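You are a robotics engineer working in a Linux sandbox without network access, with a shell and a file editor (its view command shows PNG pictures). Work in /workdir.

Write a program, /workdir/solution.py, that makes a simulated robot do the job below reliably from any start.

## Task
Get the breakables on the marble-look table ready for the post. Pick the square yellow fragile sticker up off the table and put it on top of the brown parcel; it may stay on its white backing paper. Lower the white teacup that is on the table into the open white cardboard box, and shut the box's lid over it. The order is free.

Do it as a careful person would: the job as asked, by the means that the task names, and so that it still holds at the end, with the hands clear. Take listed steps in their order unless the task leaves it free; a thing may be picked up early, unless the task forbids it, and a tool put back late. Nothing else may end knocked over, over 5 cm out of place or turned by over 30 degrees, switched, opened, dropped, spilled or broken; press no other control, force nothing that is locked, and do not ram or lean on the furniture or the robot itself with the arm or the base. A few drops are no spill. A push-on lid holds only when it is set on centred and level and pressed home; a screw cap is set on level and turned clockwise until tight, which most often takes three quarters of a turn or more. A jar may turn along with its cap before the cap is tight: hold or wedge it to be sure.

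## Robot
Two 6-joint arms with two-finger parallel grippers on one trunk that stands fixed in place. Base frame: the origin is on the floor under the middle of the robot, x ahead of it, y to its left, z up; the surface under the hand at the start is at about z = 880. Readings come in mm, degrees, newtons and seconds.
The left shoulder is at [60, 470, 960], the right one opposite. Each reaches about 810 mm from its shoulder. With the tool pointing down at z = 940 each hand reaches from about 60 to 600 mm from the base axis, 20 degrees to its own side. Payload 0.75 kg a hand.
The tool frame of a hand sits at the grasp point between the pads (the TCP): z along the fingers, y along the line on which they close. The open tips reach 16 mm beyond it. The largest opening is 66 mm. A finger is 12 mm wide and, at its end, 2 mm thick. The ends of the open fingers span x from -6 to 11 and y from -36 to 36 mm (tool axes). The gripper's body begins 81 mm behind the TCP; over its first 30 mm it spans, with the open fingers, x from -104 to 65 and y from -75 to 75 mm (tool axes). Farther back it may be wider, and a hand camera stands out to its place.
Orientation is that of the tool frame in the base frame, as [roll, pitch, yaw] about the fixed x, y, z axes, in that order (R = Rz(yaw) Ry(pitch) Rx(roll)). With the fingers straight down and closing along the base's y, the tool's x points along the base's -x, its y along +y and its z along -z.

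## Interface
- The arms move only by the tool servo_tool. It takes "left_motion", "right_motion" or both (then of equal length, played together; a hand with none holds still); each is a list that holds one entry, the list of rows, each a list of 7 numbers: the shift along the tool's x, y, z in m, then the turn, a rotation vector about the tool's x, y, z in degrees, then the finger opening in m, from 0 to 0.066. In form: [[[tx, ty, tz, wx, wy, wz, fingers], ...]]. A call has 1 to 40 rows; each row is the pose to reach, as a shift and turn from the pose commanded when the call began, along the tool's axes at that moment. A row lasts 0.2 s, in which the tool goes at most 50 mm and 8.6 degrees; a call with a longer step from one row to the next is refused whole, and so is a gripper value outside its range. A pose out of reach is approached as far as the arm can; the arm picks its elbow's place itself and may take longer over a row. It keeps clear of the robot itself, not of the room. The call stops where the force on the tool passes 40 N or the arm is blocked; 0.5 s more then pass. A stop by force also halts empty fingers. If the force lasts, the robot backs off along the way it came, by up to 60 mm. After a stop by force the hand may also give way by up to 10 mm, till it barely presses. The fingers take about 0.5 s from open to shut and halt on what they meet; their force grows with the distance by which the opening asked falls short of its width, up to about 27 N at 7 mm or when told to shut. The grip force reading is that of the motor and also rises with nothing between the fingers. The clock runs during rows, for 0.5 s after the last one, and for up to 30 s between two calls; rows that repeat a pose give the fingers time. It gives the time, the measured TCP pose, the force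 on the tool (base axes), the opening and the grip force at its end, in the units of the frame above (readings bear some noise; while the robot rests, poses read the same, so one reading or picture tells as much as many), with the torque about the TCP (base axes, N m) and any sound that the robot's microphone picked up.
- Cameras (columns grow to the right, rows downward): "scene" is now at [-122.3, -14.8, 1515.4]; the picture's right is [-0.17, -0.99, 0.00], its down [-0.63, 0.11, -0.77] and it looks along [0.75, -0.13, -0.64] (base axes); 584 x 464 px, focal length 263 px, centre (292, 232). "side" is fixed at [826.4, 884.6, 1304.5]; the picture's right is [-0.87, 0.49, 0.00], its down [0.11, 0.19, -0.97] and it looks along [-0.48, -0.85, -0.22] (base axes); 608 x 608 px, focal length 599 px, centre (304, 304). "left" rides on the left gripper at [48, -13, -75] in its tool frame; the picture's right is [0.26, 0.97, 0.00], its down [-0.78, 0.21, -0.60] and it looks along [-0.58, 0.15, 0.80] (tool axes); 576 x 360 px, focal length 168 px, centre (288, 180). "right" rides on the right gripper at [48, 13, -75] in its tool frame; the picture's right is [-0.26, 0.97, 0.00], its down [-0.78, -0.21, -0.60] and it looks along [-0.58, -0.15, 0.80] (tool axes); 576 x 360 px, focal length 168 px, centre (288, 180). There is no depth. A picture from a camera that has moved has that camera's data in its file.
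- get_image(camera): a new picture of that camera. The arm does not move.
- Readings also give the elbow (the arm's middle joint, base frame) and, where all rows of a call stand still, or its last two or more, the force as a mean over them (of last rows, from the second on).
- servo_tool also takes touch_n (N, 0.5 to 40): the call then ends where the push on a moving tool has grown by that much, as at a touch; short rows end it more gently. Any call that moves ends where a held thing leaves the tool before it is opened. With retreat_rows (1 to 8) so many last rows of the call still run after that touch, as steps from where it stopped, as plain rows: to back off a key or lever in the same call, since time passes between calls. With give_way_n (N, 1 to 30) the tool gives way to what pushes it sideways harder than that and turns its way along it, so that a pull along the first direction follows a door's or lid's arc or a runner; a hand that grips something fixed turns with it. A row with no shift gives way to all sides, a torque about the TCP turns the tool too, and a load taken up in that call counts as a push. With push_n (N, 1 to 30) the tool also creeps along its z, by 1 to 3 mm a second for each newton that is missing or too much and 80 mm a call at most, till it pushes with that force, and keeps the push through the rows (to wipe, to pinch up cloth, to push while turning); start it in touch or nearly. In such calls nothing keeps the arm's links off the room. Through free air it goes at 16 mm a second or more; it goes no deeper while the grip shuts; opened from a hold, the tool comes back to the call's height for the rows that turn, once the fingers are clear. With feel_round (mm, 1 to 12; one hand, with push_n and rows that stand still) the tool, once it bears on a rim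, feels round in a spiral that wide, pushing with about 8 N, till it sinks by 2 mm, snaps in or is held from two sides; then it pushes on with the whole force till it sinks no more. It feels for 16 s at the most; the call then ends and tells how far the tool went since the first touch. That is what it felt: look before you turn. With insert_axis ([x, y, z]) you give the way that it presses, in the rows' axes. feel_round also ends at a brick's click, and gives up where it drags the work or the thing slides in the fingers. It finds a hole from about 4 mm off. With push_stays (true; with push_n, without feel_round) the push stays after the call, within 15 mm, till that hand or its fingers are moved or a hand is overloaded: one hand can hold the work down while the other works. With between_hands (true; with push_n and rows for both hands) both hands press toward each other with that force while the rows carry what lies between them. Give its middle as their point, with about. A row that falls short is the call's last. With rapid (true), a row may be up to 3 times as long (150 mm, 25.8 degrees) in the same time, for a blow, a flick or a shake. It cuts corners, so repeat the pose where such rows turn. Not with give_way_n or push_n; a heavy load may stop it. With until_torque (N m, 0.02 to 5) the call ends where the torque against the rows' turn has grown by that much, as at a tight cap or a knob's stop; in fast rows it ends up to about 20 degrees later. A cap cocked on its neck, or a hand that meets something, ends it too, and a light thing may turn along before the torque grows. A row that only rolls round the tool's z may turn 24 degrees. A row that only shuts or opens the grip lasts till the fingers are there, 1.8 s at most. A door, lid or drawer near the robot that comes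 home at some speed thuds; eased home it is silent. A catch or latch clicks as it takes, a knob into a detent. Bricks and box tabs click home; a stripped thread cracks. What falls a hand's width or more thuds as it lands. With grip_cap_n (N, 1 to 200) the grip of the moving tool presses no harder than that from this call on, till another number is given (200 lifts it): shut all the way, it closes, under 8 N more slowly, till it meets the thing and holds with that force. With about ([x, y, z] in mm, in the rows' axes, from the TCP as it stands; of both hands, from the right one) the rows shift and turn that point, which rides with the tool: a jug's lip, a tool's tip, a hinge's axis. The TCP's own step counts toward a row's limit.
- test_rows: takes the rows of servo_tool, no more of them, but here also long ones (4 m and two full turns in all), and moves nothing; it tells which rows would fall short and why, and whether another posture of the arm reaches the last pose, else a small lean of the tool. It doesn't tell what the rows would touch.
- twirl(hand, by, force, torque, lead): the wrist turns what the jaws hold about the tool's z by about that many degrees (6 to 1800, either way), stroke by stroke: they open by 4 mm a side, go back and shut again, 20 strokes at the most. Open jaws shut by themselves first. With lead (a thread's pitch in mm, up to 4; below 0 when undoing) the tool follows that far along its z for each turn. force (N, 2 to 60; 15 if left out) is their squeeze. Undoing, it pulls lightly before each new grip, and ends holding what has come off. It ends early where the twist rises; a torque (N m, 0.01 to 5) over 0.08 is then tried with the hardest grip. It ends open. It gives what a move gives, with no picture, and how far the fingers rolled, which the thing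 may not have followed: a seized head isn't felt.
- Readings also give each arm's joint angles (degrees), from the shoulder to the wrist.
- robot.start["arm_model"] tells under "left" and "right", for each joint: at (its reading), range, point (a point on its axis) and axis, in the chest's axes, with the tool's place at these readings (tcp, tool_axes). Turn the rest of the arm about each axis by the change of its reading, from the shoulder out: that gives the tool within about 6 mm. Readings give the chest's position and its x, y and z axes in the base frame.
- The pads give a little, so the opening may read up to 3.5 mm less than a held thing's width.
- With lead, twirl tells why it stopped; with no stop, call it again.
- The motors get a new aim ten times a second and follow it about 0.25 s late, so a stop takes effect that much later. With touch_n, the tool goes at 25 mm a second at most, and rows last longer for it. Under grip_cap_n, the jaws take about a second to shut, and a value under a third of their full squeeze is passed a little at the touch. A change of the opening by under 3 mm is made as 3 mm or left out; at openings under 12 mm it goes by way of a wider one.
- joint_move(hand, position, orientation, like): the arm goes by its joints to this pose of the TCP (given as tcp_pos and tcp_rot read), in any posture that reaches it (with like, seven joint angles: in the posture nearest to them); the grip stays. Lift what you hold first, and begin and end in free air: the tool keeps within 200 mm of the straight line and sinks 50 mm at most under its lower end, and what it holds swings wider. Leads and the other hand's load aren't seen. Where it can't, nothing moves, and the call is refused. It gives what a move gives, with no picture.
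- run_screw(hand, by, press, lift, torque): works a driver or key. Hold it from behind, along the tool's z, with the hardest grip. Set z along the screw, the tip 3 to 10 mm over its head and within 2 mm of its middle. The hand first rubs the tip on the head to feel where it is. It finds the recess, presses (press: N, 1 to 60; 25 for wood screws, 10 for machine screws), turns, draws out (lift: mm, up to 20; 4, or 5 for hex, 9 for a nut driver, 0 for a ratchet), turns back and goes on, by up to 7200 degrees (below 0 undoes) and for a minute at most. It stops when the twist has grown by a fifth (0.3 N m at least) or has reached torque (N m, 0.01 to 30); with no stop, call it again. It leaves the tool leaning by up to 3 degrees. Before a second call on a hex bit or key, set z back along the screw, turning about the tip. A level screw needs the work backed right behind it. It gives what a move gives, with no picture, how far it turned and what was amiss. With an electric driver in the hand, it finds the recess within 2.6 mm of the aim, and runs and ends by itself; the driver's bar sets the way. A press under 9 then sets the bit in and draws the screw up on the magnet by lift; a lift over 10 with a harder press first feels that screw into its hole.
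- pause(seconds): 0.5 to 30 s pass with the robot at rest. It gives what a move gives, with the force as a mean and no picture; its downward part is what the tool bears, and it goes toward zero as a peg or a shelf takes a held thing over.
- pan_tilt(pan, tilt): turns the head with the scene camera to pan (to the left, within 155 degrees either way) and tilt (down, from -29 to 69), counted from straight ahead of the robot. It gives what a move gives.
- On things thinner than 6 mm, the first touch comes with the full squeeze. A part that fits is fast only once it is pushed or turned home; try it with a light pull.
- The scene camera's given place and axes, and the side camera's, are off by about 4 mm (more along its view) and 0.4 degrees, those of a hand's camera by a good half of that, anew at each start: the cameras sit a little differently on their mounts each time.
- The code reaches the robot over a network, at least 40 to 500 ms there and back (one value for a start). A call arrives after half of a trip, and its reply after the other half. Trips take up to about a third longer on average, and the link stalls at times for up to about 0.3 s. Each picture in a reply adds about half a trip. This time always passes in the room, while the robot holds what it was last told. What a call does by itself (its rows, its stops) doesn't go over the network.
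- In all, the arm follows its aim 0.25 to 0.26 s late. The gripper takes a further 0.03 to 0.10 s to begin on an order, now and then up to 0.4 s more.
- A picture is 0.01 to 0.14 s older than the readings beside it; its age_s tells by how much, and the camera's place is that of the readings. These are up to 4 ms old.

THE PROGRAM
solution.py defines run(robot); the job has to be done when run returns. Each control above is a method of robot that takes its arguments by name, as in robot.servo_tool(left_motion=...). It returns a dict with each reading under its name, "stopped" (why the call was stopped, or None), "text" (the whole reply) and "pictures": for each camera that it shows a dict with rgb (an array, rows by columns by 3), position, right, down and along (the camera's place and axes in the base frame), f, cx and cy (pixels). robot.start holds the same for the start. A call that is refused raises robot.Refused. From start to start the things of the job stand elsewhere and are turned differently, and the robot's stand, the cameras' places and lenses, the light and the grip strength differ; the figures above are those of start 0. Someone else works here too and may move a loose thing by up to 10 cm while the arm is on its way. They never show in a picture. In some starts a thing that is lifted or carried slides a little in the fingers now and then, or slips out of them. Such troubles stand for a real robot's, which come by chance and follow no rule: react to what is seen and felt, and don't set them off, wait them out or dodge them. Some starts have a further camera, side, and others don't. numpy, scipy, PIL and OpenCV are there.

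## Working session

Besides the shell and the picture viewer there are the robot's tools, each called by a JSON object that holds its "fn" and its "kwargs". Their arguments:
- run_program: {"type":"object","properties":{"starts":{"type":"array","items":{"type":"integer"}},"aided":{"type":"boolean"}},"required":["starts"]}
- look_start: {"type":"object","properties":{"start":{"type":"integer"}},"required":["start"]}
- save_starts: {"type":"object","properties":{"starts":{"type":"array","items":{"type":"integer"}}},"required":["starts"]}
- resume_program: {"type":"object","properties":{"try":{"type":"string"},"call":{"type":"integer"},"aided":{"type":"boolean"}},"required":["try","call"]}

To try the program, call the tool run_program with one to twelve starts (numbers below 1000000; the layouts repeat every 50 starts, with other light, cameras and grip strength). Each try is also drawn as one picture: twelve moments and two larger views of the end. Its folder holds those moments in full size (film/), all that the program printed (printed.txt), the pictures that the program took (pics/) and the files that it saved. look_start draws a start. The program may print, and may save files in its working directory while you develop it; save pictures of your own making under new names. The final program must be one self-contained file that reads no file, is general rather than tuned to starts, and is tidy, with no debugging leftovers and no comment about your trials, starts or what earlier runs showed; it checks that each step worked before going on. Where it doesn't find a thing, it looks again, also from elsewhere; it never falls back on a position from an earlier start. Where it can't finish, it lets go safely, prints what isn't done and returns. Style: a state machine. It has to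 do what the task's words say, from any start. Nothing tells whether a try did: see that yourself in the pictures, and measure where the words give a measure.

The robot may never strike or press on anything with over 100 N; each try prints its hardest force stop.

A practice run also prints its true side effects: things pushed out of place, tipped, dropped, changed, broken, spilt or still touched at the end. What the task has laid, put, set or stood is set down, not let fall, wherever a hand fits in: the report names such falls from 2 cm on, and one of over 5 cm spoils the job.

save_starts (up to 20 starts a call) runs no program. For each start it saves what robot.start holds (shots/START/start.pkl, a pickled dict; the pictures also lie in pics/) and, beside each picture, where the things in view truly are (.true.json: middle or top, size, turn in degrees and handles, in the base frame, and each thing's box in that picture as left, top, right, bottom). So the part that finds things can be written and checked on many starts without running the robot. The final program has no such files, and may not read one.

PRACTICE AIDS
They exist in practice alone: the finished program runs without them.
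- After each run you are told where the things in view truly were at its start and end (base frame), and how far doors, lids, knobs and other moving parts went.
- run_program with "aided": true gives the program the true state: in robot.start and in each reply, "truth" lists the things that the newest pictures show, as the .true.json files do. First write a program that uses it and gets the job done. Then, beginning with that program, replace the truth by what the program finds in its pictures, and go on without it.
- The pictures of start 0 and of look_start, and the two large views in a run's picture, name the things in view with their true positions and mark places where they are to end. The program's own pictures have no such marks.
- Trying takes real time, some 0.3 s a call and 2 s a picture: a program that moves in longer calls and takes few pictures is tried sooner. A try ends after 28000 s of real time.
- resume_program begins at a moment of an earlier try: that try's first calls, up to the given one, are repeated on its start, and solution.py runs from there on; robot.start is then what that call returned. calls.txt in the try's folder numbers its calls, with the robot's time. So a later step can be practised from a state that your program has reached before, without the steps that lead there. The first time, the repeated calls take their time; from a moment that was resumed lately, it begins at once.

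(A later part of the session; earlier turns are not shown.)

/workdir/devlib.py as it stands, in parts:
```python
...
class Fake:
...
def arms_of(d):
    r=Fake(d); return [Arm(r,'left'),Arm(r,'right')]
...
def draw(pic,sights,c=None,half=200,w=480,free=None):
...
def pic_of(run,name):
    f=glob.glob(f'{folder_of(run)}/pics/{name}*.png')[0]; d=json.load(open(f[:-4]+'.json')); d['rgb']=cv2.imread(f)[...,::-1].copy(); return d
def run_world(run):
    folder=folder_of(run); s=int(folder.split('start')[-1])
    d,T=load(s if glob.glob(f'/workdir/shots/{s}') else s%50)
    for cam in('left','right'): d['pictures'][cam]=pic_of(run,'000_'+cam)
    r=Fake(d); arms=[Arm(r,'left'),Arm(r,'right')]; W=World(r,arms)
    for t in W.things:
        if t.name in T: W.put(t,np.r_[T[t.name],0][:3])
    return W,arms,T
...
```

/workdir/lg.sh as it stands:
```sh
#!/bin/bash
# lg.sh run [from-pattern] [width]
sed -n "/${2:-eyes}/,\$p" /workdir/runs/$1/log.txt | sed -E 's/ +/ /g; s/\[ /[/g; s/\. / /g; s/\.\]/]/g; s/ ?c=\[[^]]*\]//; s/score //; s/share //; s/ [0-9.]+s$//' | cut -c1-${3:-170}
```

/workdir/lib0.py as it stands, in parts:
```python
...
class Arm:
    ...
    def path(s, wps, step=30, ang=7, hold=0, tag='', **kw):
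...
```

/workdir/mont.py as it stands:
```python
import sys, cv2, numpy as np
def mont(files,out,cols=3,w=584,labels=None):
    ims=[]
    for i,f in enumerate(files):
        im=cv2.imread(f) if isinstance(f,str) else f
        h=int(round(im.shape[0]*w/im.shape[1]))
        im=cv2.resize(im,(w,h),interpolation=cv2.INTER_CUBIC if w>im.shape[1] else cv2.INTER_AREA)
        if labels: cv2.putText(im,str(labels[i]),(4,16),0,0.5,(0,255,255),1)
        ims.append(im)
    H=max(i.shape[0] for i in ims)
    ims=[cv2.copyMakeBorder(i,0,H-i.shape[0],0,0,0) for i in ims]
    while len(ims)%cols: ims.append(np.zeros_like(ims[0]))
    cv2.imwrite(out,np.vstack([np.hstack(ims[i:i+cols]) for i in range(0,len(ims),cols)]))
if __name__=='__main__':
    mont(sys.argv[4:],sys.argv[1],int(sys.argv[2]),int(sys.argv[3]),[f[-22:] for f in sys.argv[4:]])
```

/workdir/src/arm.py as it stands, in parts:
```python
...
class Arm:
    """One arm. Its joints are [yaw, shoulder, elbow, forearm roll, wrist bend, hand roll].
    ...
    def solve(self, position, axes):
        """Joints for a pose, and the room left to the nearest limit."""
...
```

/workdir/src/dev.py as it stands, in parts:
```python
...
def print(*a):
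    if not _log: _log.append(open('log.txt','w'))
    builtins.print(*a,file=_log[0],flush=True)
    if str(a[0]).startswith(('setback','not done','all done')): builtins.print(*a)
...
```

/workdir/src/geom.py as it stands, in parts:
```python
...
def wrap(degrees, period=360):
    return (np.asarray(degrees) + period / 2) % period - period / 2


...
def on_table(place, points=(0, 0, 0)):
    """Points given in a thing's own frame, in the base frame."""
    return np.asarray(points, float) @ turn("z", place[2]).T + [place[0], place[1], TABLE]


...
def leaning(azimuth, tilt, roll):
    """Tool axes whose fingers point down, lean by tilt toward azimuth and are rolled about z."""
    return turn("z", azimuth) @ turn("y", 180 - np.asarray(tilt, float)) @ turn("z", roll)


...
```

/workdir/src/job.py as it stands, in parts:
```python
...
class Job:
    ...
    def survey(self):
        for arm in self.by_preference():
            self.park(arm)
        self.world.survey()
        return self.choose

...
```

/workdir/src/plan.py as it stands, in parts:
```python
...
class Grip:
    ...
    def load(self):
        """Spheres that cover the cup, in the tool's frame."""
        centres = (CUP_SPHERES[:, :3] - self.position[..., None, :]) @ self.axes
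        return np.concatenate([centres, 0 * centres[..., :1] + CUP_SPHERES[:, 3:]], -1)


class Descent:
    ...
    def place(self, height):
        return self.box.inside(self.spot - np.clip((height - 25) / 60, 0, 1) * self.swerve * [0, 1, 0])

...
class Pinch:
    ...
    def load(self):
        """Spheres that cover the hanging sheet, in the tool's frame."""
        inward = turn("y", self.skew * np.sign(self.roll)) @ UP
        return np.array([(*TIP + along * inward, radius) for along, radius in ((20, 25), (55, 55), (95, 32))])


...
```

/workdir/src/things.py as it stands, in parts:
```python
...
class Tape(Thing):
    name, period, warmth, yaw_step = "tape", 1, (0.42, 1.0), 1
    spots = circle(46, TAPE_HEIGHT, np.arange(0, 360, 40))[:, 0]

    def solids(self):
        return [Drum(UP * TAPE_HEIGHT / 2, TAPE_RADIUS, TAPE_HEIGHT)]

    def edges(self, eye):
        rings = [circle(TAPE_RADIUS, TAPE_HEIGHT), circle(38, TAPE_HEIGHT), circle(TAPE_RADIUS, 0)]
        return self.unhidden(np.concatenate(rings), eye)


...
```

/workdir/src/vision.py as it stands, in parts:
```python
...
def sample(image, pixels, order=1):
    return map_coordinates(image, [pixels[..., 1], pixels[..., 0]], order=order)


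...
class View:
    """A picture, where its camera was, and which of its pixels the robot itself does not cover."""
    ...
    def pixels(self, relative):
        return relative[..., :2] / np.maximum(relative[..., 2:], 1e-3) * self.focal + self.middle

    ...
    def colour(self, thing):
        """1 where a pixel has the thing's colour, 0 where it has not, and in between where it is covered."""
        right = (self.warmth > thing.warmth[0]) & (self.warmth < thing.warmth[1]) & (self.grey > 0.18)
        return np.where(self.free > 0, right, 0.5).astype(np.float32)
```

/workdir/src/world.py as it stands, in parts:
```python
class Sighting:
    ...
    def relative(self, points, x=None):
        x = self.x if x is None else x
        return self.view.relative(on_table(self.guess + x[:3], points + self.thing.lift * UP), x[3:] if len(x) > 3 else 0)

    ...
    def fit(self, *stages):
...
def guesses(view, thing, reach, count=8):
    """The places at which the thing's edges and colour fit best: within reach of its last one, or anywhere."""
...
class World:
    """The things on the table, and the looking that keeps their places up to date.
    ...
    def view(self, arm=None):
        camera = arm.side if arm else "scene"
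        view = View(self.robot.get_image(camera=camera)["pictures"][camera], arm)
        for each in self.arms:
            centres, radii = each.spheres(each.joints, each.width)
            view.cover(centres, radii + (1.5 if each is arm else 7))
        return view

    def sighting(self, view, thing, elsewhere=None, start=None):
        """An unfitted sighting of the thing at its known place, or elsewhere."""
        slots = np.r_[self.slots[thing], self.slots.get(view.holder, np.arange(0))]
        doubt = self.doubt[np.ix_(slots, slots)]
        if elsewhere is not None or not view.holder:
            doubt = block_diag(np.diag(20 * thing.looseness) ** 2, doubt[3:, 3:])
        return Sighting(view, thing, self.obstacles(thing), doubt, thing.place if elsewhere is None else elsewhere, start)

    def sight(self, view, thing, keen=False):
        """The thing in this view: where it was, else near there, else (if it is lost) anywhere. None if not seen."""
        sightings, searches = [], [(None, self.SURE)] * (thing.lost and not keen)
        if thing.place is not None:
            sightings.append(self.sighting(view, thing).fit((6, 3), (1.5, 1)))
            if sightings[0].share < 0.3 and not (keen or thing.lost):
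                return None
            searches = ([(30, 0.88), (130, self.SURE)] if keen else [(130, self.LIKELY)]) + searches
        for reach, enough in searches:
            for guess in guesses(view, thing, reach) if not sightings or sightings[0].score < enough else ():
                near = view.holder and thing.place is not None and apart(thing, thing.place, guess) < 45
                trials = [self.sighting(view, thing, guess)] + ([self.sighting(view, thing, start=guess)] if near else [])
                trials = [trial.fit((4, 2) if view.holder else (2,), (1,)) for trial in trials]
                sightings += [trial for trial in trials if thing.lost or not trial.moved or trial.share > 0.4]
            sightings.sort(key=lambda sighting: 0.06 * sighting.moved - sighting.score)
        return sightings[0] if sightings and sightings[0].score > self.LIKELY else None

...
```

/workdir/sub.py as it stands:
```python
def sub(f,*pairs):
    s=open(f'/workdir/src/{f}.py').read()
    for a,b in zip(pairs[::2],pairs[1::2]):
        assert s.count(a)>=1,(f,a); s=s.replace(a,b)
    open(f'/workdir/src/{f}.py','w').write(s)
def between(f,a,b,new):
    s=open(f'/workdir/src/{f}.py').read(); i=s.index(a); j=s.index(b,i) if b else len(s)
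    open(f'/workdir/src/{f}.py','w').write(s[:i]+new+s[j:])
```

View /workdir/o.png

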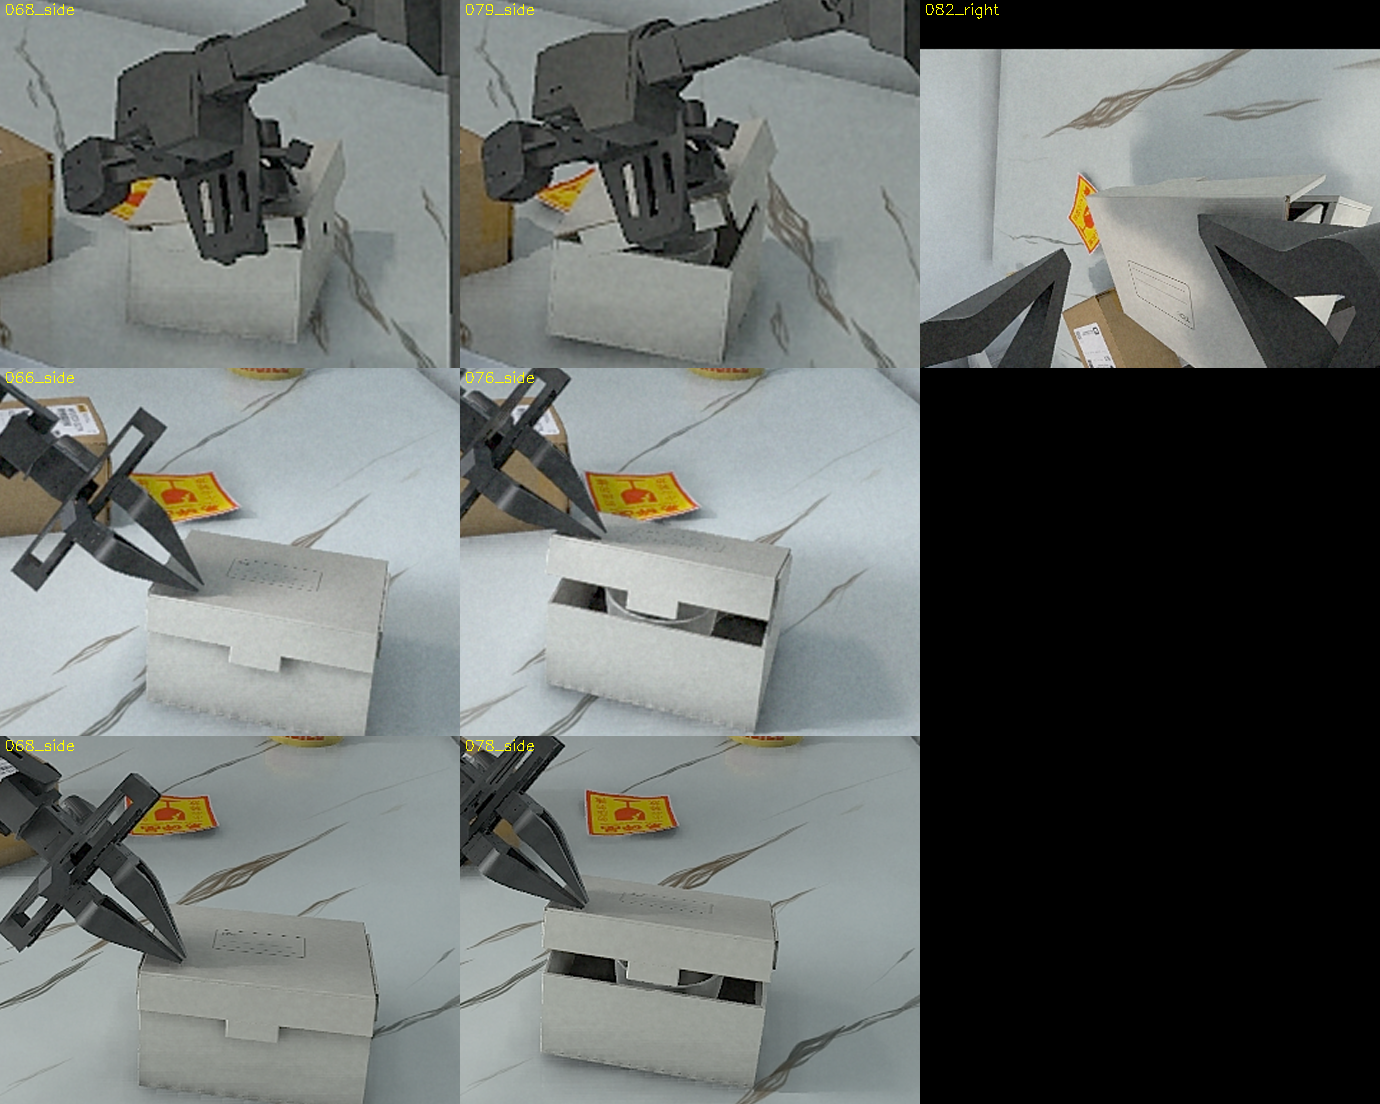

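```bash
cd /workdir; ./lg.sh 027_start125 "state: take_cup" 230 | grep -vE "sight \w+ (parcel|sticker|tape|box)" | sed '/state: lower_cup/q' | head -90
```

```text
state: take_cup
descent [150.6 8.4 -0 9.4 -5 44.2 13.2]
 [r t: 36.7] n=6 p=[383.1 -345.1 998.7] q=[17 6 97 7 71 -32] F=[12.2 4.8 4.4] w=30.1 
 sight right cup [352.2 -323.8 166 ] 0.93 0.80 err [-5.5 6.7 -0 ] chg [-0.3 0.3 -0.1 0.2 0 -0.5]
 [r t: 39.8] n=4 p=[383.5 -347.6 970 ] q=[17 8 101 8 66 -33] F=[2.2 0.7 6.7] w=30.1 
 sight right cup [351.8 -323.6 166 ] 0.89 0.73 err [-6 6.8 -0 ] chg [-0.1 0 -0.1 0.1 0.1 -0.1]
 [r t: 42.3] n=1 p=[384.4 -348.8 965.3] q=[17 8 101 7 65 -33] F=[2.8 1.4 7.1] w=30.1 
 [r t: 43.8] n=3 p=[384.1 -349.3 954.2] q=[17 9 103 8 63 -33] F=[2.8 1.8 7 ] w=30.1 
 [r t: 45.2] n=3 p=[384.1 -349.7 942.6] q=[17 9 104 8 60 -33] F=[3.1 1.4 7.2] w=30.1 
 [r t: 46.7] n=3 p=[383.9 -349.9 937.8] q=[17 10 105 8 59 -33] F=[1.7 0.9 6.3] w=30.1 
 [r t: 48.1] n=3 p=[383.5 -349.1 934.3] q=[17 10 105 8 59 -33] F=[2.3 1.5 6.9] w=30.1 
 [r t: 50.1] n=4 p=[383.3 -349.4 933.8] q=[17 10 105 8 59 -33] F=[0.1 0 6.2] w=4.2 
 [r t: 52.1] n=6 p=[383.9 -351.4 962.1] q=[16 8 102 7 65 -33] F=[-0.6 -0.2 -11.4] w=3.5 
 TRUTH y=168 t=5 | c=[536,-107,917] y=78 t=0 | lid 105.0
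state: carry_cup
 [r t: 55.4] n=33 p=[395.4 -347.4 1091.9] q=[16 7 78 7 89 -30] F=[1.9 0.3 1.5] w=0.0 ['stopped in row 7 (right hand): the held thing left the tool; the commanded pose is now the measured one']
setback: the right arm met something on its way
state: recover
 [r t: 56.5] n=1 p=[396.3 -349.4 1091.5] q=[16 7 78 6 90 -29] F=[5.2 0.8 2.9] w=0.0 
the cup has slipped out of the fingers
 [r t: 58.4] n=4 p=[396.3 -349.6 1091.7] q=[16 7 78 6 90 -29] F=[-1.8 -0.4 -4.8] w=16.0 
 [r t: 60.1] n=4 p=[395.9 -349.1 1125 ] q=[16 8 71 6 96 -28] F=[-13.6 -3.3 -11 ] w=16.0 
state: survey
 [r t: 63.0] n=10 p=[278.4 -471.7 1201.3] q=[-0 -10 72 -0 117 0] F=[10.8 1.6 10.4] w=65.9 
 sight scene cup [396.6 -362 166 ] 0.83 1.00 err [-4 -5.8 0 ] chg 0
state: choose
state: find_box
 [r t: 68.3] n=17 p=[488.7 -213.8 1118.3] q=[23 26 53 20 81 16] F=[-16.9 -8.5 -9.1] w=65.9 
 sight right cup NONE [400.6 -356.1 166 ]
 sight scene cup [396.7 -362.2 166 ] 0.83 1.00 err [-3.9 -6.1 0 ] chg 0
state: find_handle
 [r t: 73.0] n=10 p=[401.9 -374 1052.9] q=[16 11 81 0 89 27] F=[14.7 4.9 5.2] w=65.9 
 sight right cup [397.4 -349.5 166 ] 0.91 1.00 err [-3.2 6.6 0 ] chg [-0.3 -0 0.5 -0.1 -0.1 -0 ]
state: take_cup
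descent [153.5 7.8 -0.2 10.1 -5.6 44.7 11.3]
 [r t: 89.8] n=13 p=[432 -372.9 999.9] q=[11 13 88 7 73 -38] F=[-0.1 1.4 5.9] w=30.1 
 sight right cup [395.8 -348 164 ] 0.93 0.78 err [-4.8 8.1 -0 ] chg [-0.4 0.2 -0.2 0.2 0.1 -0.7]
 [r t: 92.8] n=4 p=[428.3 -374.5 972.5] q=[11 14 92 7 69 -39] F=[2.6 0.2 7 ] w=30.1 
 sight right cup [395.4 -347.9 164 ] 0.90 0.72 err [-5.2 8.2 -0 ] chg [-0 0.1 -0 0.1 0 -0.1]
 [r t: 95.1] n=1 p=[427.5 -372.3 965.1] q=[11 15 93 8 67 -39] F=[3.4 0.2 6.3] w=30.1 
 [r t: 96.6] n=3 p=[427.5 -371.7 953.1] q=[11 16 94 8 66 -39] F=[3.5 -0.8 5.9] w=30.1 
 [r t: 98.1] n=3 p=[427.8 -372.2 943.8] q=[11 16 95 8 64 -40] F=[3.9 0.8 6.4] w=30.1 
 [r t: 99.5] n=3 p=[427.6 -372.9 937.3] q=[11 17 97 8 62 -39] F=[4.3 0.4 6.5] w=30.1 
 [r t: 101.0] n=3 p=[426.9 -372.4 935.8] q=[11 17 97 8 62 -39] F=[1.4 -0.6 5.4] w=30.1 
 [r t: 102.5] n=3 p=[427.5 -372 932.2] q=[11 17 97 8 62 -40] F=[2.6 0.7 6.3] w=30.1 
 [r t: 104.4] n=4 p=[426.9 -372.3 931.5] q=[11 17 97 8 62 -40] F=[-5.7 -1.4 5.5] w=3.8 
 [r t: 106.7] n=7 p=[422.9 -373.5 953.6] q=[11 16 94 8 68 -39] F=[-0.3 -1.8 -11.4] w=3.8 
 [r t: 108.1] n=3 p=[427.7 -372.5 964.2] q=[11 15 93 7 67 -39] F=[-0.7 -0.2 -8.1] w=3.8 
 TRUTH y=161 t=5 | c=[536,-107,917] y=78 t=0 | lid 105.0
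state: carry_cup
 [r t: 111.5] n=33 p=[437.7 -368.4 1098 ] q=[11 15 68 7 93 -36] F=[3 -0.2 1.9] w=0.0 ['heard: thud', 'stopped in row 7 (right hand): the held thing left the tool; the commanded pose is now the measured one']
setback: the right arm met something on its way
state: recover
 [r t: 112.6] n=1 p=[437.5 -368.4 1098 ] q=[11 15 68 7 93 -36] F=[6.2 0.6 2.5] w=0.0 
the cup has slipped out of the fingers
 [r t: 114.5] n=4 p=[437.5 -368.5 1098.2] q=[11 15 68 7 93 -36] F=[0.2 -0.4 -1.1] w=16.0 
 [r t: 116.2] n=4 p=[435.3 -368.9 1129.2] q=[11 15 61 7 99 -35] F=[-14.9 -4.3 -12.8] w=16.0 
state: survey
 [r t: 119.3] n=11 p=[276.8 -470.3 1206.8] q=[-0 -10 71 0 117 0] F=[10.7 2 10.9] w=65.9 
 sight scene cup [432 -374.6 164 ] 0.86 1.00 err [-3.7 -5.9 -0 ] chg 0
state: choose
state: find_box
 [r t: 124.7] n=17 p=[488 -207.4 1116.5] q=[24 26 53 20 80 16] F=[-16.5 -8 -8.9] w=65.9 
 sight right cup [426.8 -357.7 164 ] 0.59 0.38 err [-8.9 11 -0 ] chg [-0.3 0 -0.1 0.1 0.3 -0.5]
 sight scene cup [431.7 -374.6 164 ] 0.85 1.00 err [-3.9 -5.9 -0 ] chg 0
state: find_handle
 [r t: 129.4] n=10 p=[436.4 -387.6 1051.2] q=[12 17 74 0 90 27] F=[16.5 4.8 4.8] w=65.9 
 sight right cup [432.9 -361.4 164 ] 0.87 1.00 err [-2.8 7.3 0 ] chg [-0.3 0.1 0.4 -0.1 -0.1 0 ]
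state: take_cup
descent [60 8.2 -0.7 7.4 2.2 145.3 27.1]
 [r t: 145.7] n=10 p=[402.4 -386.3 997.6] q=[18 8 96 -8 71 78] F=[15.3 4 3.8] w=30.1 
 sight right cup [430.6 -361.5 152 ] 0.88 0.81 err [-5.1 7.2 0 ] chg [-0.1 0.3 -0.2 0.2 0.1 -0.4]
 [r t: 148.8] n=4 p=[398 -386.6 973.7] q=[18 8 100 -8 67 79] F=[3.1 -0.2 7.3] w=30.1 
 sight right cup [429.9 -361.4 152 ] 0.89 0.74 err [-5.7 7.3 0 ] chg [-0 0.1 -0.1 0.2 0.1 -0.2]
 [r t: 151.2] n=1 p=[397.3 -385.8 964.8] q=[18 9 101 -8 66 80] F=[2.7 0.3 7.5] w=30.1 
 [r t: 152.7] n=3 p=[398.3 -385.5 953.6] q=[18 10 102 -8 64 79] F=[2.9 2.3 6.4] w=30.1 
 [r t: 154.2] n=3 p=[397.4 -386.1 941.8] q=[18 10 103 -8 61 80] F=[3.4 -0.3 6.5] w=30.1 
 [r t: 155.6] n=3 p=[396.8 -384.5 939.8] q=[18 11 104 -8 61 80] F=[2.1 1.9 7.6] w=30.1 
 [r t: 157.1] n=3 p=[397.8 -385.5 935.4] q=[18 11 104 -8 60 80] F=[3.7 -0.4 6.8] w=30.1 
 [r t: 158.6] n=3 p=[397.8 -385.6 933 ] q=[18 11 104 -8 60 80] F=[1.8 0.3 5.7] w=30.1 
 [r t: 160.5] n=4 p=[398.4 -385 932.3] q=[18 11 104 -9 59 80] F=[0.6 1.8 8 ] w=2.9 
 [r t: 163.0] n=7 p=[392.6 -386.2 957.9] q=[18 9 101 -7 66 79] F=[-0.1 1 -10.5] w=2.2 
 TRUTH y=148 t=6 | c=[536,-107,917] y=78 t=0 | lid 105.0
state: carry_cup
 [r t: 170.0] n=28 p=[559.9 -139.4 1051.9] q=[33 49 26 0 82 21] F=[2.9 1.9 3.7] w=2.2 
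state: lower_cup
```

```bash
cd /workdir && grep -l "left the tool" runs/*/log.txt; ./lg.sh 027_start118 "state: find_handle" 150 | grep -vE "sight \w+ (parcel|sticker|tape|box)" | sed '/state: take_cup/q' | head -50; ./lg.sh 027_start127 "state: find_sticker" 150 | grep -vE "sight \w+ (parcel|cup|tape|box)" | sed '/state: slide/q' | head -50
```

```text
runs/018_start24/log.txt
runs/027_start125/log.txt
state: find_handle
 [r t: 17.2] n=13 p=[714.6 -480.3 1019 ] q=[-1 45 48 2 43 28] F=[-24.4 -0.7 -5.4] w=66.0 
 sight right cup NONE [304 -426.5 178 ]
 sight scene cup NONE [304 -426.5 178 ]
 [r t: 24.2] n=21 p=[690.6 -519.2 1047.1] q=[-13 47 40 33 62 100] F=[-25.6 6.4 -8.1] w=66.0 
 sight right cup NONE [304 -426.5 178 ]
 sight scene cup NONE [304 -426.5 178 ]
 [r t: 34.7] n=39 p=[725.5 -467.9 1028.7] q=[0 47 43 -0 45 -60] F=[8.5 -0.5 5.8] w=66.0 
 sight right cup NONE [304 -426.5 178 ]
 sight scene cup NONE [304 -426.5 178 ]
 [r t: 41.2] n=18 p=[713.5 -455.5 1010.2] q=[2 45 50 -2 41 -148] F=[26.9 0.8 3.1] w=66.0 
 sight right cup NONE [304 -426.5 178 ]
 sight scene cup NONE [304 -426.5 178 ]
 [r t: 48.3] n=22 p=[702.5 -529.8 1060.6] q=[-14 52 28 32 68 -78] F=[-30.6 8.5 -11.6] w=66.0 
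 sight right cup NONE [304 -426.5 178 ]
 sight scene cup NONE [304 -426.5 178 ]
setback: the cup is not seen well enough
state: recover
 [r t: 51.0] n=1 p=[702.6 -530 1060.8] q=[-14 52 28 32 68 -78] F=[9.6 -3.2 5.4] w=66.0 
 [r t: 52.6] n=4 p=[702.5 -529.8 1060.4] q=[-14 52 28 32 68 -77] F=[7.4 -2.7 5.7] w=66.0 
 [r t: 54.3] n=4 p=[703.2 -531.4 1087.2] q=[-14 50 27 33 67 -78] F=[-1.8 0.5 -9 ] w=66.0 
state: survey
 [r t: 59.5] n=22 p=[271.6 -471 1206 ] q=[-0 -11 72 0 117 -1] F=[10.1 -1.3 11.5] w=66.0 
 sight scene cup* [306 -441.4 0 ] 0.79 1.00 err [2 -14.9 0 ] chg 0
state: choose
state: find_box
 [r t: 64.2] n=12 p=[505.8 -476.1 1144.2] q=[-5 23 48 9 97 25] F=[-19.7 2 -12.6] w=66.0 
 sight right cup NONE [304 -426.5 178 ]
 sight scene cup [306.2 -441.7 0 ] 0.80 1.00 err [2.2 -15.2 0 ] chg 0
state: find_handle
 [r t: 69.8] n=14 p=[316.1 -451.7 1053.9] q=[4 -9 100 -0 87 -3] F=[13.5 -0.4 6.2] w=66.0 
 sight right cup [305.8 -425.3 0 ] 0.87 1.00 err [1.8 1.1 0 ] chg [-0.3 -0.1 0.4 -0.3 -0.1 0.3]
state: take_cup
state: find_sticker
 [l t: 194.9] n=25 p=[637.4 388.3 1023 ] q=[-8 37 55 0 58 119] F=[24.2 -4.8 5.4] w=65.9 
 sight left sticker NONE [500 20 137.4]
 sight left sticker NONE [500 20 137.4]
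 sight left sticker NONE [500 20 137.4]
 sight scene sticker NONE [500 20 137.4]
 [l t: 200.7] n=21 p=[627.5 466.5 996.4] q=[10 34 70 -43 50 69] F=[21.8 4 0.6] w=65.9 
 sight left sticker NONE [500 20 137.4]
 sight left sticker NONE [500 20 137.4]
 sight left sticker NONE [500 20 137.4]
 sight scene sticker NONE [500 20 137.4]
 [l t: 206.9] n=21 p=[674.4 469.4 955.4] q=[13 63 27 -45 83 -37] F=[-32.1 -8.1 -3.6] w=65.9 
 sight left sticker NONE [500 20 137.4]
 sight left sticker NONE [500 20 137.4]
 sight left sticker NONE [500 20 137.4]
 sight scene sticker NONE [500 20 137.4]
setback: the sticker is not seen well enough
state: recover
 [l t: 208.6] n=1 p=[674.6 469.3 955.6] q=[13 64 27 -45 83 -37] F=[4 0.6 2.7] w=65.9 
 [l t: 210.1] n=4 p=[674.5 469.4 955.3] q=[13 64 26 -45 83 -37] F=[9 2.5 3.4] w=65.9 
 [l t: 213.1] n=12 p=[675.9 471.5 1039.4] q=[14 56 28 -48 81 -34] F=[21.7 5 -0.3] w=65.9 
state: survey
 [l t: 217.9] n=21 p=[272.5 468.5 1208 ] q=[0 -11 71 -1 117 0] F=[10.3 1 11.3] w=65.9 
 sight scene sticker NONE [500 20 137.4]
 sight scene sticker NONE [500 20 137.4]
state: choose
state: find_parcel
 sight scene sticker* [503.5 17.1 136 ] 0.70 0.43 err [3.5 -2.9 -1.4] chg 0
 [l t: 230.0] n=28 p=[312.6 37.5 1116.3] q=[-63 36 34 9 98 57] F=[-9.5 22 -12.8] w=65.9 
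 sight left sticker [509.2 18.3 136.2] 0.92 0.71 err [9.2 -1.7 -1.2] chg [-0.2 -0.1 0.3 0.4 -0.4 0 ]
 sight scene sticker NONE [500 20 137.4]
state: find_sticker
 [l t: 235.2] n=20 p=[511.7 74.1 988.6] q=[-35 46 46 -21 65 15] F=[10.8 -8.8 5.4] w=65.9 
 sight left sticker [506.5 18.3 136 ] 0.93 0.95 err [6.5 -1.7 -1.3] chg [0.7 0.2 -0.4 -0.8 -0.1 0.2]
 sight left sticker [506.4 18.2 228.3] 0.68 0.95 err [6.4 -1.8 -89.1] chg [0.3 0.5 -1.2 0.2 0.5 0.4]
 sight left sticker [506.5 18.3 136 ] 0.93 0.95 err [6.5 -1.7 -1.3] chg [0.7 0.2 -0.4 -0.8 -0.1 0.2]
pinch left (array(0), array(-30), array(-90), array(45), array(0)) ('left', array([25., 75., 0]), array([-0.4, 0.4, -0.8]))
state: slide_sticker
```

```bash
cd /workdir && head -16 runs/027_start118/log.txt | cut -c1-150; head -12 runs/027_start127/log.txt | cut -c1-150;  grep -n "sticker\*" runs/027_start127/log.txt | cut -c1-150| head; python3 - <<'P'
from mont import mont
import cv2,glob
fs=['runs/027_start118/pics/002_scene.png','runs/027_start127/pics/002_scene.png']
mont([cv2.imread(f) for f in fs],'tmp.png',2,700,['118','127'])
P
```

```text
eyes [array([-0.6, -2.9, -1.2]), array([ 1.5, -0.4, -3.4])]
state: survey
  [r t: 1.8] n=5 p=[ 278.3 -468.2 1198.7] c=[ 2.  -1.7  1. ] q=[  0.  -9.  72.   0. 117.   0.] F=[ -8.8   1.1 -13.4] w=66.0  
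   sight scene parcel* [325.9   7.6  11. ] score 0.90 share 1.00 err [-0.1 -6.4 -0. ] chg 0 0.8s
   sight scene box* [ 561.7 -458.7   29.2] score 0.77 share 1.00 err [  3.6 -14.6   0.6] chg 0 4.8s
   sight scene tape NONE None
   sight scene cup* [ 792.3 -469.3   -0. ] score 0.85 share 0.36 err [488.3 -42.9  -0. ] chg 0 0.1s
   sight scene sticker* [550.4  11.5 137.1] score 0.81 share 1.00 err [ 0.4 -8.5 -0.3] chg 0 0.4s
state: choose
state: find_box
  [r t: 11.8] n=10 p=[ 461.4 -517.4 1120. ] c=[ 0.9 -0.9 -1.8] q=[-17.   6.  78.  23.  76.  10.] F=[ 2.4 -0.6  7.6] w=66.0  
   sight right box [ 562.7 -444.1   27.4] score 0.87 share 0.80 err [ 4.5 -0.  -1.2] chg [-0.8  0.2 -0.2  2.5 -1.   2.8] 0.3s
   sight right cup NONE [ 304.  -426.5  178. ]
   sight scene parcel [325.9   7.5  10.9] score 0.89 share 1.00 err [-0.1 -6.5 -0.1] chg 0 0.0s
   sight scene tape NONE None
   sight scene cup NONE [ 304.  -426.5  178. ]
eyes [array([ 1.2, -0.1,  2. ]), array([ 0. ,  1.1, -0.8])]
state: survey
  [r t: 3.3] n=13 p=[ 277.8 -471.  1201.9] c=[-5.1  1.2  1.9] q=[ -1.  -9.  72.   1. 117.  -1.] F=[11.1  0.8 10.7] w=65.9  
   sight scene parcel* [336.   22.9  92.3] score 0.87 share 1.00 err [ 4.  -4.1  0.3] chg 0 0.8s
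   sight scene box* [ 510.3 -278.3  333.5] score 0.80 share 1.00 err [ 6.6 -5.3  0.3] chg 0 4.7s
   sight scene tape NONE None
   sight scene cup* [ 323.2 -427.6    0. ] score 0.89 share 1.00 err [ 5.7 -6.7  0. ] chg 0 0.2s
   sight scene sticker* [706.5 387.3  73. ] score 0.60 share 1.00 err [206.5 367.3 -64.4] chg 0 0.4s
state: choose
state: find_box
  [r t: 13.1] n=13 p=[ 463.8 -309.1 1150.8] c=[ 1.6  2.3 -0.9] q=[ 21.  19.  53.   1.  94. -32.] F=[-16.5  -6.5 -11.4] w=65.9  
   sight right box [ 509.3 -279.2  330.4] score 0.88 share 0.91 err [ 5.6 -6.2 -2.8] chg [ 0.1  0.  -0.1 -2.2 -0.2 -1.4] 0.0s
8:   sight scene sticker* [706.5 387.3  73. ] score 0.60 share 1.00 err [206.5 367.3 -64.4] chg 0 0.4s
184:   sight scene sticker* [704.3 387.2  69.6] score 0.60 share 1.00 err [204.3 367.2 -67.8] chg 0 0.1s
241:   sight scene sticker* [503.5  17.1 136. ] score 0.70 share 0.43 err [ 3.5 -2.9 -1.4] chg 0 0.3s
310:   sight left sticker* [533.5  86.2  35.8] score 0.66 share 0.77 err [ 9.5 -5.8 78.4] chg [ 0.  -0.2  0.   0.   0.1 -0.2] 0.3s
```

View /workdir/tmp.png

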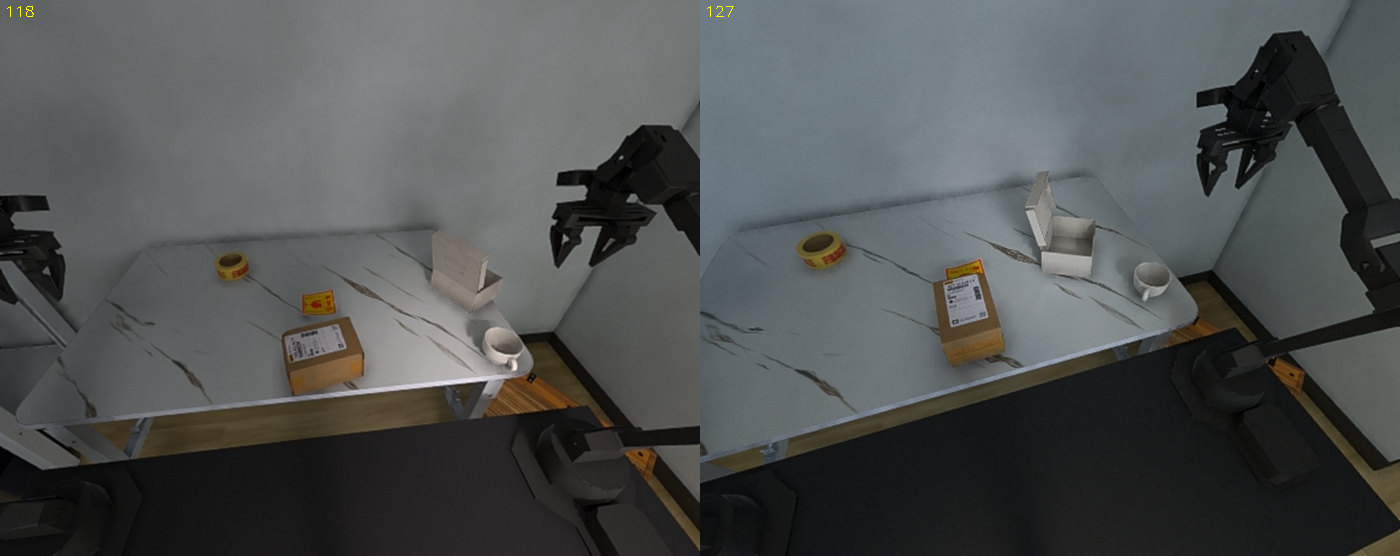

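```bash
cd /workdir && cat t8.py | head -40; cat truthlib.py; cat > t28.py <<'P'
from devlib import *
ims=[]
for run in ['027_start118','027_start127','027_start107','027_start108','027_start110','027_start119','027_start121','027_start126']:
    W,arms,T=run_world(run); pic=pic_of(run,'002_scene'); v=View(pic)
    t=W.tape; t.place=None; t.lost=True
    S=[W.sighting(v,t,g).fit((2,),(1,)) for g in guesses(v,t,None)]
    S.sort(key=lambda s:-s.score); s=S[0]
    col=sample(v.colour(t),v.pixels(s.relative(t.spots)),0); wm=sample(v.warmth,v.pixels(s.relative(t.spots)),0)
    print(run,s.place,round(s.score,2),round(s.share,2),col.mean().round(2),wm.round(2)*10,T.get('tape'))
    ims.append(draw(pic,[s],c=on_table(s.place,(0,0,24)),half=100,w=340))
mont(ims,'tmp.png',4,340)
P
OMP_NUM_THREADS=1 python3 t28.py
```

```text
from devlib import *
names=sys.argv[1].split(','); cam=sys.argv[2]; ims=[];lab=[]
for n in names:
  t0=time.time()
  for s in range(40):
    d,T=load(s); arms=arms_of(d); v=view_of(d,cam,arms); th=KINDS[n]()
    if n not in T: continue
    tr=np.r_[T[n],0][:3]; oth=[]
    for m in('box','parcel'):
        if m!=n and n in('sticker','cup','tape'): o=KINDS[m](); o.place=T[m]; oth+=o.obstacles()
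    G=guesses(v,th,np.array([190,-650.]),np.array([850,650.]),8)
    S=[Sighting(v,th,g,oth).fit((2,1)) for g in G]
    ok=[np.hypot(*(x.place-tr)[:2])<20 and abs(wrap(x.place[2]-tr[2],th.period))<8 for x in S]
    good=max([(x.score,x.share) for x,o in zip(S,ok) if o],default=(0,0)); bad=max([x.score for x,o in zip(S,ok) if not o],default=0)
    b=max(S,key=lambda x:x.score); e=b.place-tr; e[2]=wrap(e[2],th.period)
    print(n,s,'rank',ok.index(True) if any(ok) else '-','good %.2f share %.2f'%good,'bad %.2f'%bad,e,'' if good[0]>bad+.1 else '<<<<')
    if good[0]<bad+.1: ims.append(draw(d['pictures'][cam],[Sighting(v,th,tr,oth),b])); lab.append(f'{n} {s}')
  print('time',(time.time()-t0)/40)
if ims: mont(ims[:12],'tmp/a.png',4,480,lab[:12])
import pickle, json, glob, os, numpy as np
def load(s):
    d=pickle.load(open(f'/workdir/shots/{s}/start.pkl','rb')); T={}
    for f in glob.glob(f'/workdir/shots/{s}/pics/*.true.json'):
        for t in json.load(open(f))['things']: T[t['name']]=t
    return d,simple(T)
def simple(T):
    if isinstance(T,list): T={t['name']:t for t in T}
    o={}
    if 'fragile sticker' in T:
        st=T['fragile sticker']; c=np.array(st['own_corners']); v=c[1]-c[3]
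        o['sticker']=np.array([*st['centre'][:2],np.degrees(np.arctan2(v[1],v[0]))]); o['corners']=c
    if 'small parcel' in T: p=T['small parcel']; o['parcel']=np.array([*p['centre'][:2],p['yaw']])
    if 'teacup' in T:
        c=T['teacup']; a=np.radians(c['yaw']); o['cup']=np.array([c['centre'][0]-13*np.cos(a),c['centre'][1]-13*np.sin(a),c['yaw']])
    if 'white mailer box lid' in T:
        l=T['white mailer box lid']; ax=l['axis']; yaw=np.degrees(np.arctan2(-ax[1],-ax[0]))
        b=T.get('white mailer box')
        if b: o['box']=np.array([*b['top'][:2],b['yaw']])
        else:
            a=np.radians(yaw); o['box']=np.array([l['pivot'][0]+65*np.sin(a),l['pivot'][1]-65*np.cos(a),yaw])
        o['lid']=l['now']
    if 'roll of warning tape' in T: o['tape']=np.array(T['roll of warning tape']['centre'][:2])
    return o
027_start118 [761.5 308.2   0. ] 0.48 1.0 0.0 [1.8 1.8 2.7 3.4 3.8 3.7 3.7 3.3 2.4] None
027_start127 [714.8 390.8  -0. ] 0.47 1.0 0.0 [2.8 2.3 3.  3.9 3.6 3.9 3.7 3.9 3.2] None
027_start107 [713.6 526.5  -0. ] 0.48 1.0 0.0 [1.9 1.6 1.9 3.2 3.8 4.1 3.8 3.7 3. ] None
027_start108 [696.1 365.3  -0. ] 0.48 1.0 0.0 [2.4 1.8 2.5 3.7 3.4 3.2 3.2 3.6 3. ] None
027_start110 [704.2 343.8  -0. ] 0.57 1.0 0.11 [2.9 2.8 3.6 4.2 3.8 4.1 3.9 4.  3.6] NoneTraceback (most recent call last):
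  File "/workdir/t28.py", line 4, in <module>
    W,arms,T=run_world(run); pic=pic_of(run,'002_scene'); v=View(pic)
                                 ~~~~~~^^^^^^^^^^^^^^^^^
  File "/workdir/devlib.py", line 34, in pic_of
    f=glob.glob(f'{folder_of(run)}/pics/{name}*.png')[0]; d=json.load(open(f[:-4]+'.json')); d['rgb']=cv2.imread(f)[...,::-1].copy(); return d
      ~~~~~~~~~~~~~~~~~~~~~~~~~~~~~~~~~~~~~~~~~~~~~~~^^^
IndexError: list index out of range
```

View /workdir/tmp.png

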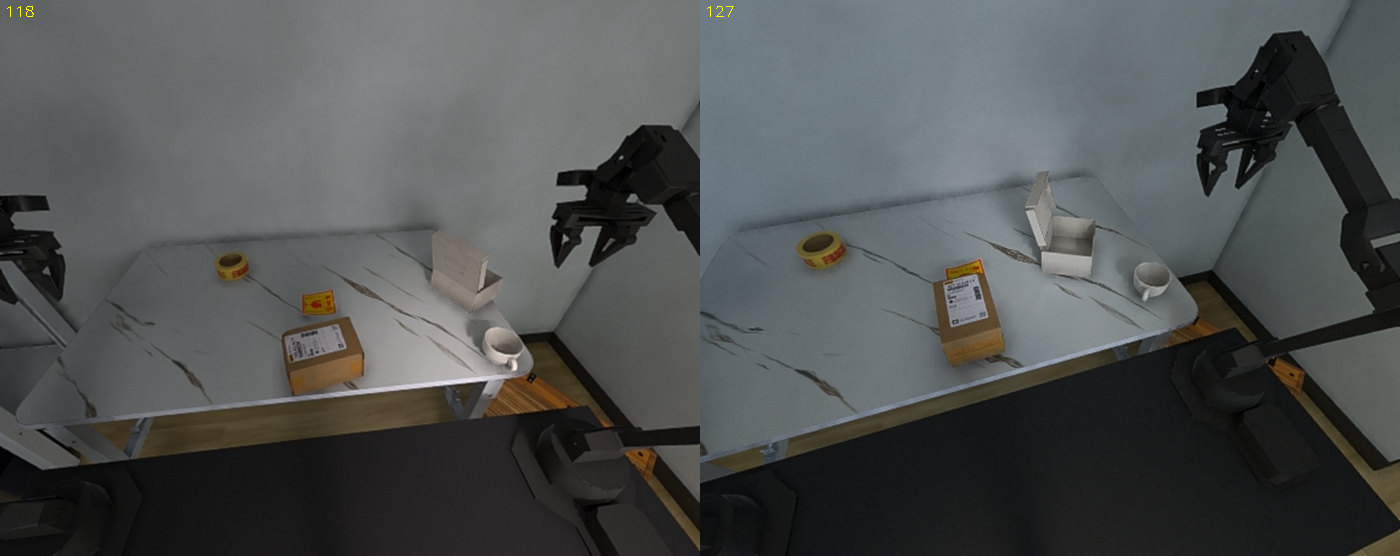

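{"fn": "save_starts", "kwargs": {"starts": [200,201,202,203,204,205,206,207,208,209,210,211,212,213,214,215,216,217,218,219]}}

```text
shots/200: start.pkl, pics/000_scene.true.json, pics/000_right.true.json, pics/000_left.true.json, pics/000_side.true.json
shots/201: start.pkl, pics/000_scene.true.json, pics/000_right.true.json, pics/000_left.true.json, pics/000_side.true.json
shots/202: start.pkl, pics/000_scene.true.json, pics/000_right.true.json, pics/000_left.true.json, pics/000_side.true.json
shots/203: start.pkl, pics/000_scene.true.json, pics/000_right.true.json, pics/000_left.true.json, pics/000_side.true.json
shots/204: start.pkl, pics/000_scene.true.json, pics/000_right.true.json, pics/000_left.true.json, pics/000_side.true.json
shots/205: start.pkl, pics/000_scene.true.json, pics/000_right.true.json, pics/000_left.true.json, pics/000_side.true.json
shots/206: start.pkl, pics/000_scene.true.json, pics/000_right.true.json, pics/000_left.true.json, pics/000_side.true.json
shots/207: start.pkl, pics/000_scene.true.json, pics/000_right.true.json, pics/000_left.true.json, pics/000_side.true.json
shots/208: start.pkl, pics/000_scene.true.json, pics/000_right.true.json, pics/000_left.true.json, pics/000_side.true.json
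shots/209: start.pkl, pics/000_scene.true.json, pics/000_right.true.json, pics/000_left.true.json, pics/000_side.true.json
shots/210: start.pkl, pics/000_scene.true.json, pics/000_right.true.json, pics/000_left.true.json, pics/000_side.true.json
shots/211: start.pkl, pics/000_scene.true.json, pics/000_right.true.json, pics/000_left.true.json, pics/000_side.true.json
shots/212: start.pkl, pics/000_scene.true.json, pics/000_right.true.json, pics/000_left.true.json, pics/000_side.true.json
shots/213: start.pkl, pics/000_scene.true.json, pics/000_right.true.json, pics/000_left.true.json, pics/000_side.true.json
shots/214: start.pkl, pics/000_scene.true.json, pics/000_right.true.json, pics/000_left.true.json, pics/000_side.true.json
shots/215: start.pkl, pics/000_scene.true.json, pics/000_right.true.json, pics/000_left.true.json, pics/000_side.true.json
shots/216: start.pkl, pics/000_scene.true.json, pics/000_right.true.json, pics/000_left.true.json, pics/000_side.true.json
shots/217: start.pkl, pics/000_scene.true.json, pics/000_right.true.json, pics/000_left.true.json, pics/000_side.true.json
shots/218: start.pkl, pics/000_scene.true.json, pics/000_right.true.json, pics/000_left.true.json, pics/000_side.true.json
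shots/219: start.pkl, pics/000_scene.true.json, pics/000_right.true.json, pics/000_left.true.json, pics/000_side.true.json
```

{"fn": "save_starts", "kwargs": {"starts": [220,221,222,223,224,225,226,227,228,229,230,231,232,233,234,235,236,237,238,239]}}

```text
shots/220: start.pkl, pics/000_scene.true.json, pics/000_right.true.json, pics/000_left.true.json, pics/000_side.true.json
shots/221: start.pkl, pics/000_scene.true.json, pics/000_right.true.json, pics/000_left.true.json, pics/000_side.true.json
shots/222: start.pkl, pics/000_scene.true.json, pics/000_right.true.json, pics/000_left.true.json, pics/000_side.true.json
shots/223: start.pkl, pics/000_scene.true.json, pics/000_right.true.json, pics/000_left.true.json, pics/000_side.true.json
shots/224: start.pkl, pics/000_scene.true.json, pics/000_right.true.json, pics/000_left.true.json, pics/000_side.true.json
shots/225: start.pkl, pics/000_scene.true.json, pics/000_right.true.json, pics/000_left.true.json, pics/000_side.true.json
shots/226: start.pkl, pics/000_scene.true.json, pics/000_right.true.json, pics/000_left.true.json, pics/000_side.true.json
shots/227: start.pkl, pics/000_scene.true.json, pics/000_right.true.json, pics/000_left.true.json, pics/000_side.true.json
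shots/228: start.pkl, pics/000_scene.true.json, pics/000_right.true.json, pics/000_left.true.json, pics/000_side.true.json
shots/229: start.pkl, pics/000_scene.true.json, pics/000_right.true.json, pics/000_left.true.json, pics/000_side.true.json
shots/230: start.pkl, pics/000_scene.true.json, pics/000_right.true.json, pics/000_left.true.json, pics/000_side.true.json
shots/231: start.pkl, pics/000_scene.true.json, pics/000_right.true.json, pics/000_left.true.json, pics/000_side.true.json
shots/232: start.pkl, pics/000_scene.true.json, pics/000_right.true.json, pics/000_left.true.json, pics/000_side.true.json
shots/233: start.pkl, pics/000_scene.true.json, pics/000_right.true.json, pics/000_left.true.json, pics/000_side.true.json
shots/234: start.pkl, pics/000_scene.true.json, pics/000_right.true.json, pics/000_left.true.json, pics/000_side.true.json
shots/235: start.pkl, pics/000_scene.true.json, pics/000_right.true.json, pics/000_left.true.json, pics/000_side.true.json
shots/236: start.pkl, pics/000_scene.true.json, pics/000_right.true.json, pics/000_left.true.json, pics/000_side.true.json
shots/237: start.pkl, pics/000_scene.true.json, pics/000_right.true.json, pics/000_left.true.json, pics/000_side.true.json
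shots/238: start.pkl, pics/000_scene.true.json, pics/000_right.true.json, pics/000_left.true.json, pics/000_side.true.json
shots/239: start.pkl, pics/000_scene.true.json, pics/000_right.true.json, pics/000_left.true.json, pics/000_side.true.json
```

```bash
cd /workdir && python3 - <<'P'
from sub import *
sub('things','"tape", 1, (0.42, 1.0), 1','"tape", 1, (0.2, 1.0), 1')
sub('world','''            sightings.sort(key=lambda sighting: 0.06 * sighting.moved - sighting.score)''',
'''            sightings.sort(key=lambda sighting: sighting.moved * (0.26 - 0.2 * sighting.share) - sighting.score)''')
P
cat > t29.py <<'P'
# first survey on shots and on runs' first scene picture
from devlib import *
import os
from multiprocessing import Pool
def one(k):
    if isinstance(k,int):
        d,T=load(k); pic=d['pictures']['scene']; r=Fake(d); arms=[Arm(r,'left'),Arm(r,'right')]
    else:
        s=int(k.split('start')[-1]); d,T=load(s%50); r=Fake(d); arms=[Arm(r,'left'),Arm(r,'right')]
        f=sorted(glob.glob(f'runs/{k}/pics/*_scene.png'))[1]; pic=pic_of(k,os.path.basename(f)[:-4])
        for a in arms: a.reading=a.solve(a.shoulder+[220,0,240],leaning(0,0,0))[0]
    r.get_image=lambda camera:{'pictures':{camera:pic}}
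    W=World(r,arms); sc={}; o=W.sight
    def sight(v,t,**kw):
        s=o(v,t,**kw)
        if s: sc[t.name]=(s.score,s.share)
        return s
    W.sight=sight; W.survey(); out=[]
    for t in W.things:
        if t.lost: out.append(f'{t.name}:NONE')
        elif t.name in T:
            e=t.place-np.r_[T[t.name],0][:3]; bad=np.hypot(*e[:2])>28 or abs(wrap(e[2],90 if t.name=='sticker' else t.period))>10
            if bad or sc[t.name][0]<.66: out.append(f'{t.name}:{"BAD" if bad else "weak"}{t.place.round()}%.2f/%.2f'%sc[t.name])
        elif not(600<t.place[0]<800 and t.place[1]>150) or sc[t.name][0]<.66: out.append(f'{t.name}:?{t.place.round()}%.2f/%.2f'%sc[t.name])
    return k,out
keys=sorted(map(int,os.listdir('shots')))+[os.path.basename(f) for f in sorted(glob.glob('runs/02[4-9]*')+glob.glob('runs/03*'))]
if len(sys.argv)>1: keys=[int(a) if a.isdigit() else a for a in sys.argv[1:]]
with Pool(2) as p:
    for k,out in p.imap(one,keys):
        if out: print(k,*out,flush=True)
print(len(keys))
P
OMP_NUM_THREADS=1 timeout 570 python3 t29.py
```

```text
6 sticker:NONE
207 box:NONE
227 sticker:NONE
027_start127 sticker:NONE
118
```

```bash
cd /workdir; cat > t30.py <<'P'
from devlib import *
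d,T=load(207); r=Fake(d); arms=arms_of(d); pic=d['pictures']['scene']; r.get_image=lambda camera:{'pictures':{camera:pic}}
W=World(r,arms); v=W.view(); t=W.box
S=[W.sighting(v,t,g).fit((2,),(1,)) for g in guesses(v,t,None)]
for s in S: print(s.place,round(s.score,2),round(s.share,2))
s=W.sighting(v,t,T['box']).fit((2,),(1,)); print('true',T['box'],s.place,s.score,s.share, sample(v.warmth,v.pixels(s.relative(t.spots)),0).round(2)*10)
cv2.imwrite('tmp.png',np.hstack([cv2.resize(pic['rgb'][...,::-1],(604,480)),draw(pic,[s])]))
P
OMP_NUM_THREADS=1 python3 t30.py
```

```text
[498.9 121.3 289.3] 0.48 1.0
[688.3 356.3 110.7] 0.44 1.0
[521.6 105.7  91.5] 0.41 1.0
[676.1 329.1  92.5] 0.42 1.0
[483.8 302.2 272. ] 0.47 1.0
[520.7 329.9 266. ] 0.37 1.0
[507.2 123.5 290. ] 0.46 1.0
[695.  375.4 120.7] 0.36 1.0
true [ 504. -251.  165.] [ 507.6 -251.   164.3] 0.8369940863196773 0.5067567567567568 [0.6 0.5 0.8 0.6 0.6 0.7 0.7 0.7]
```

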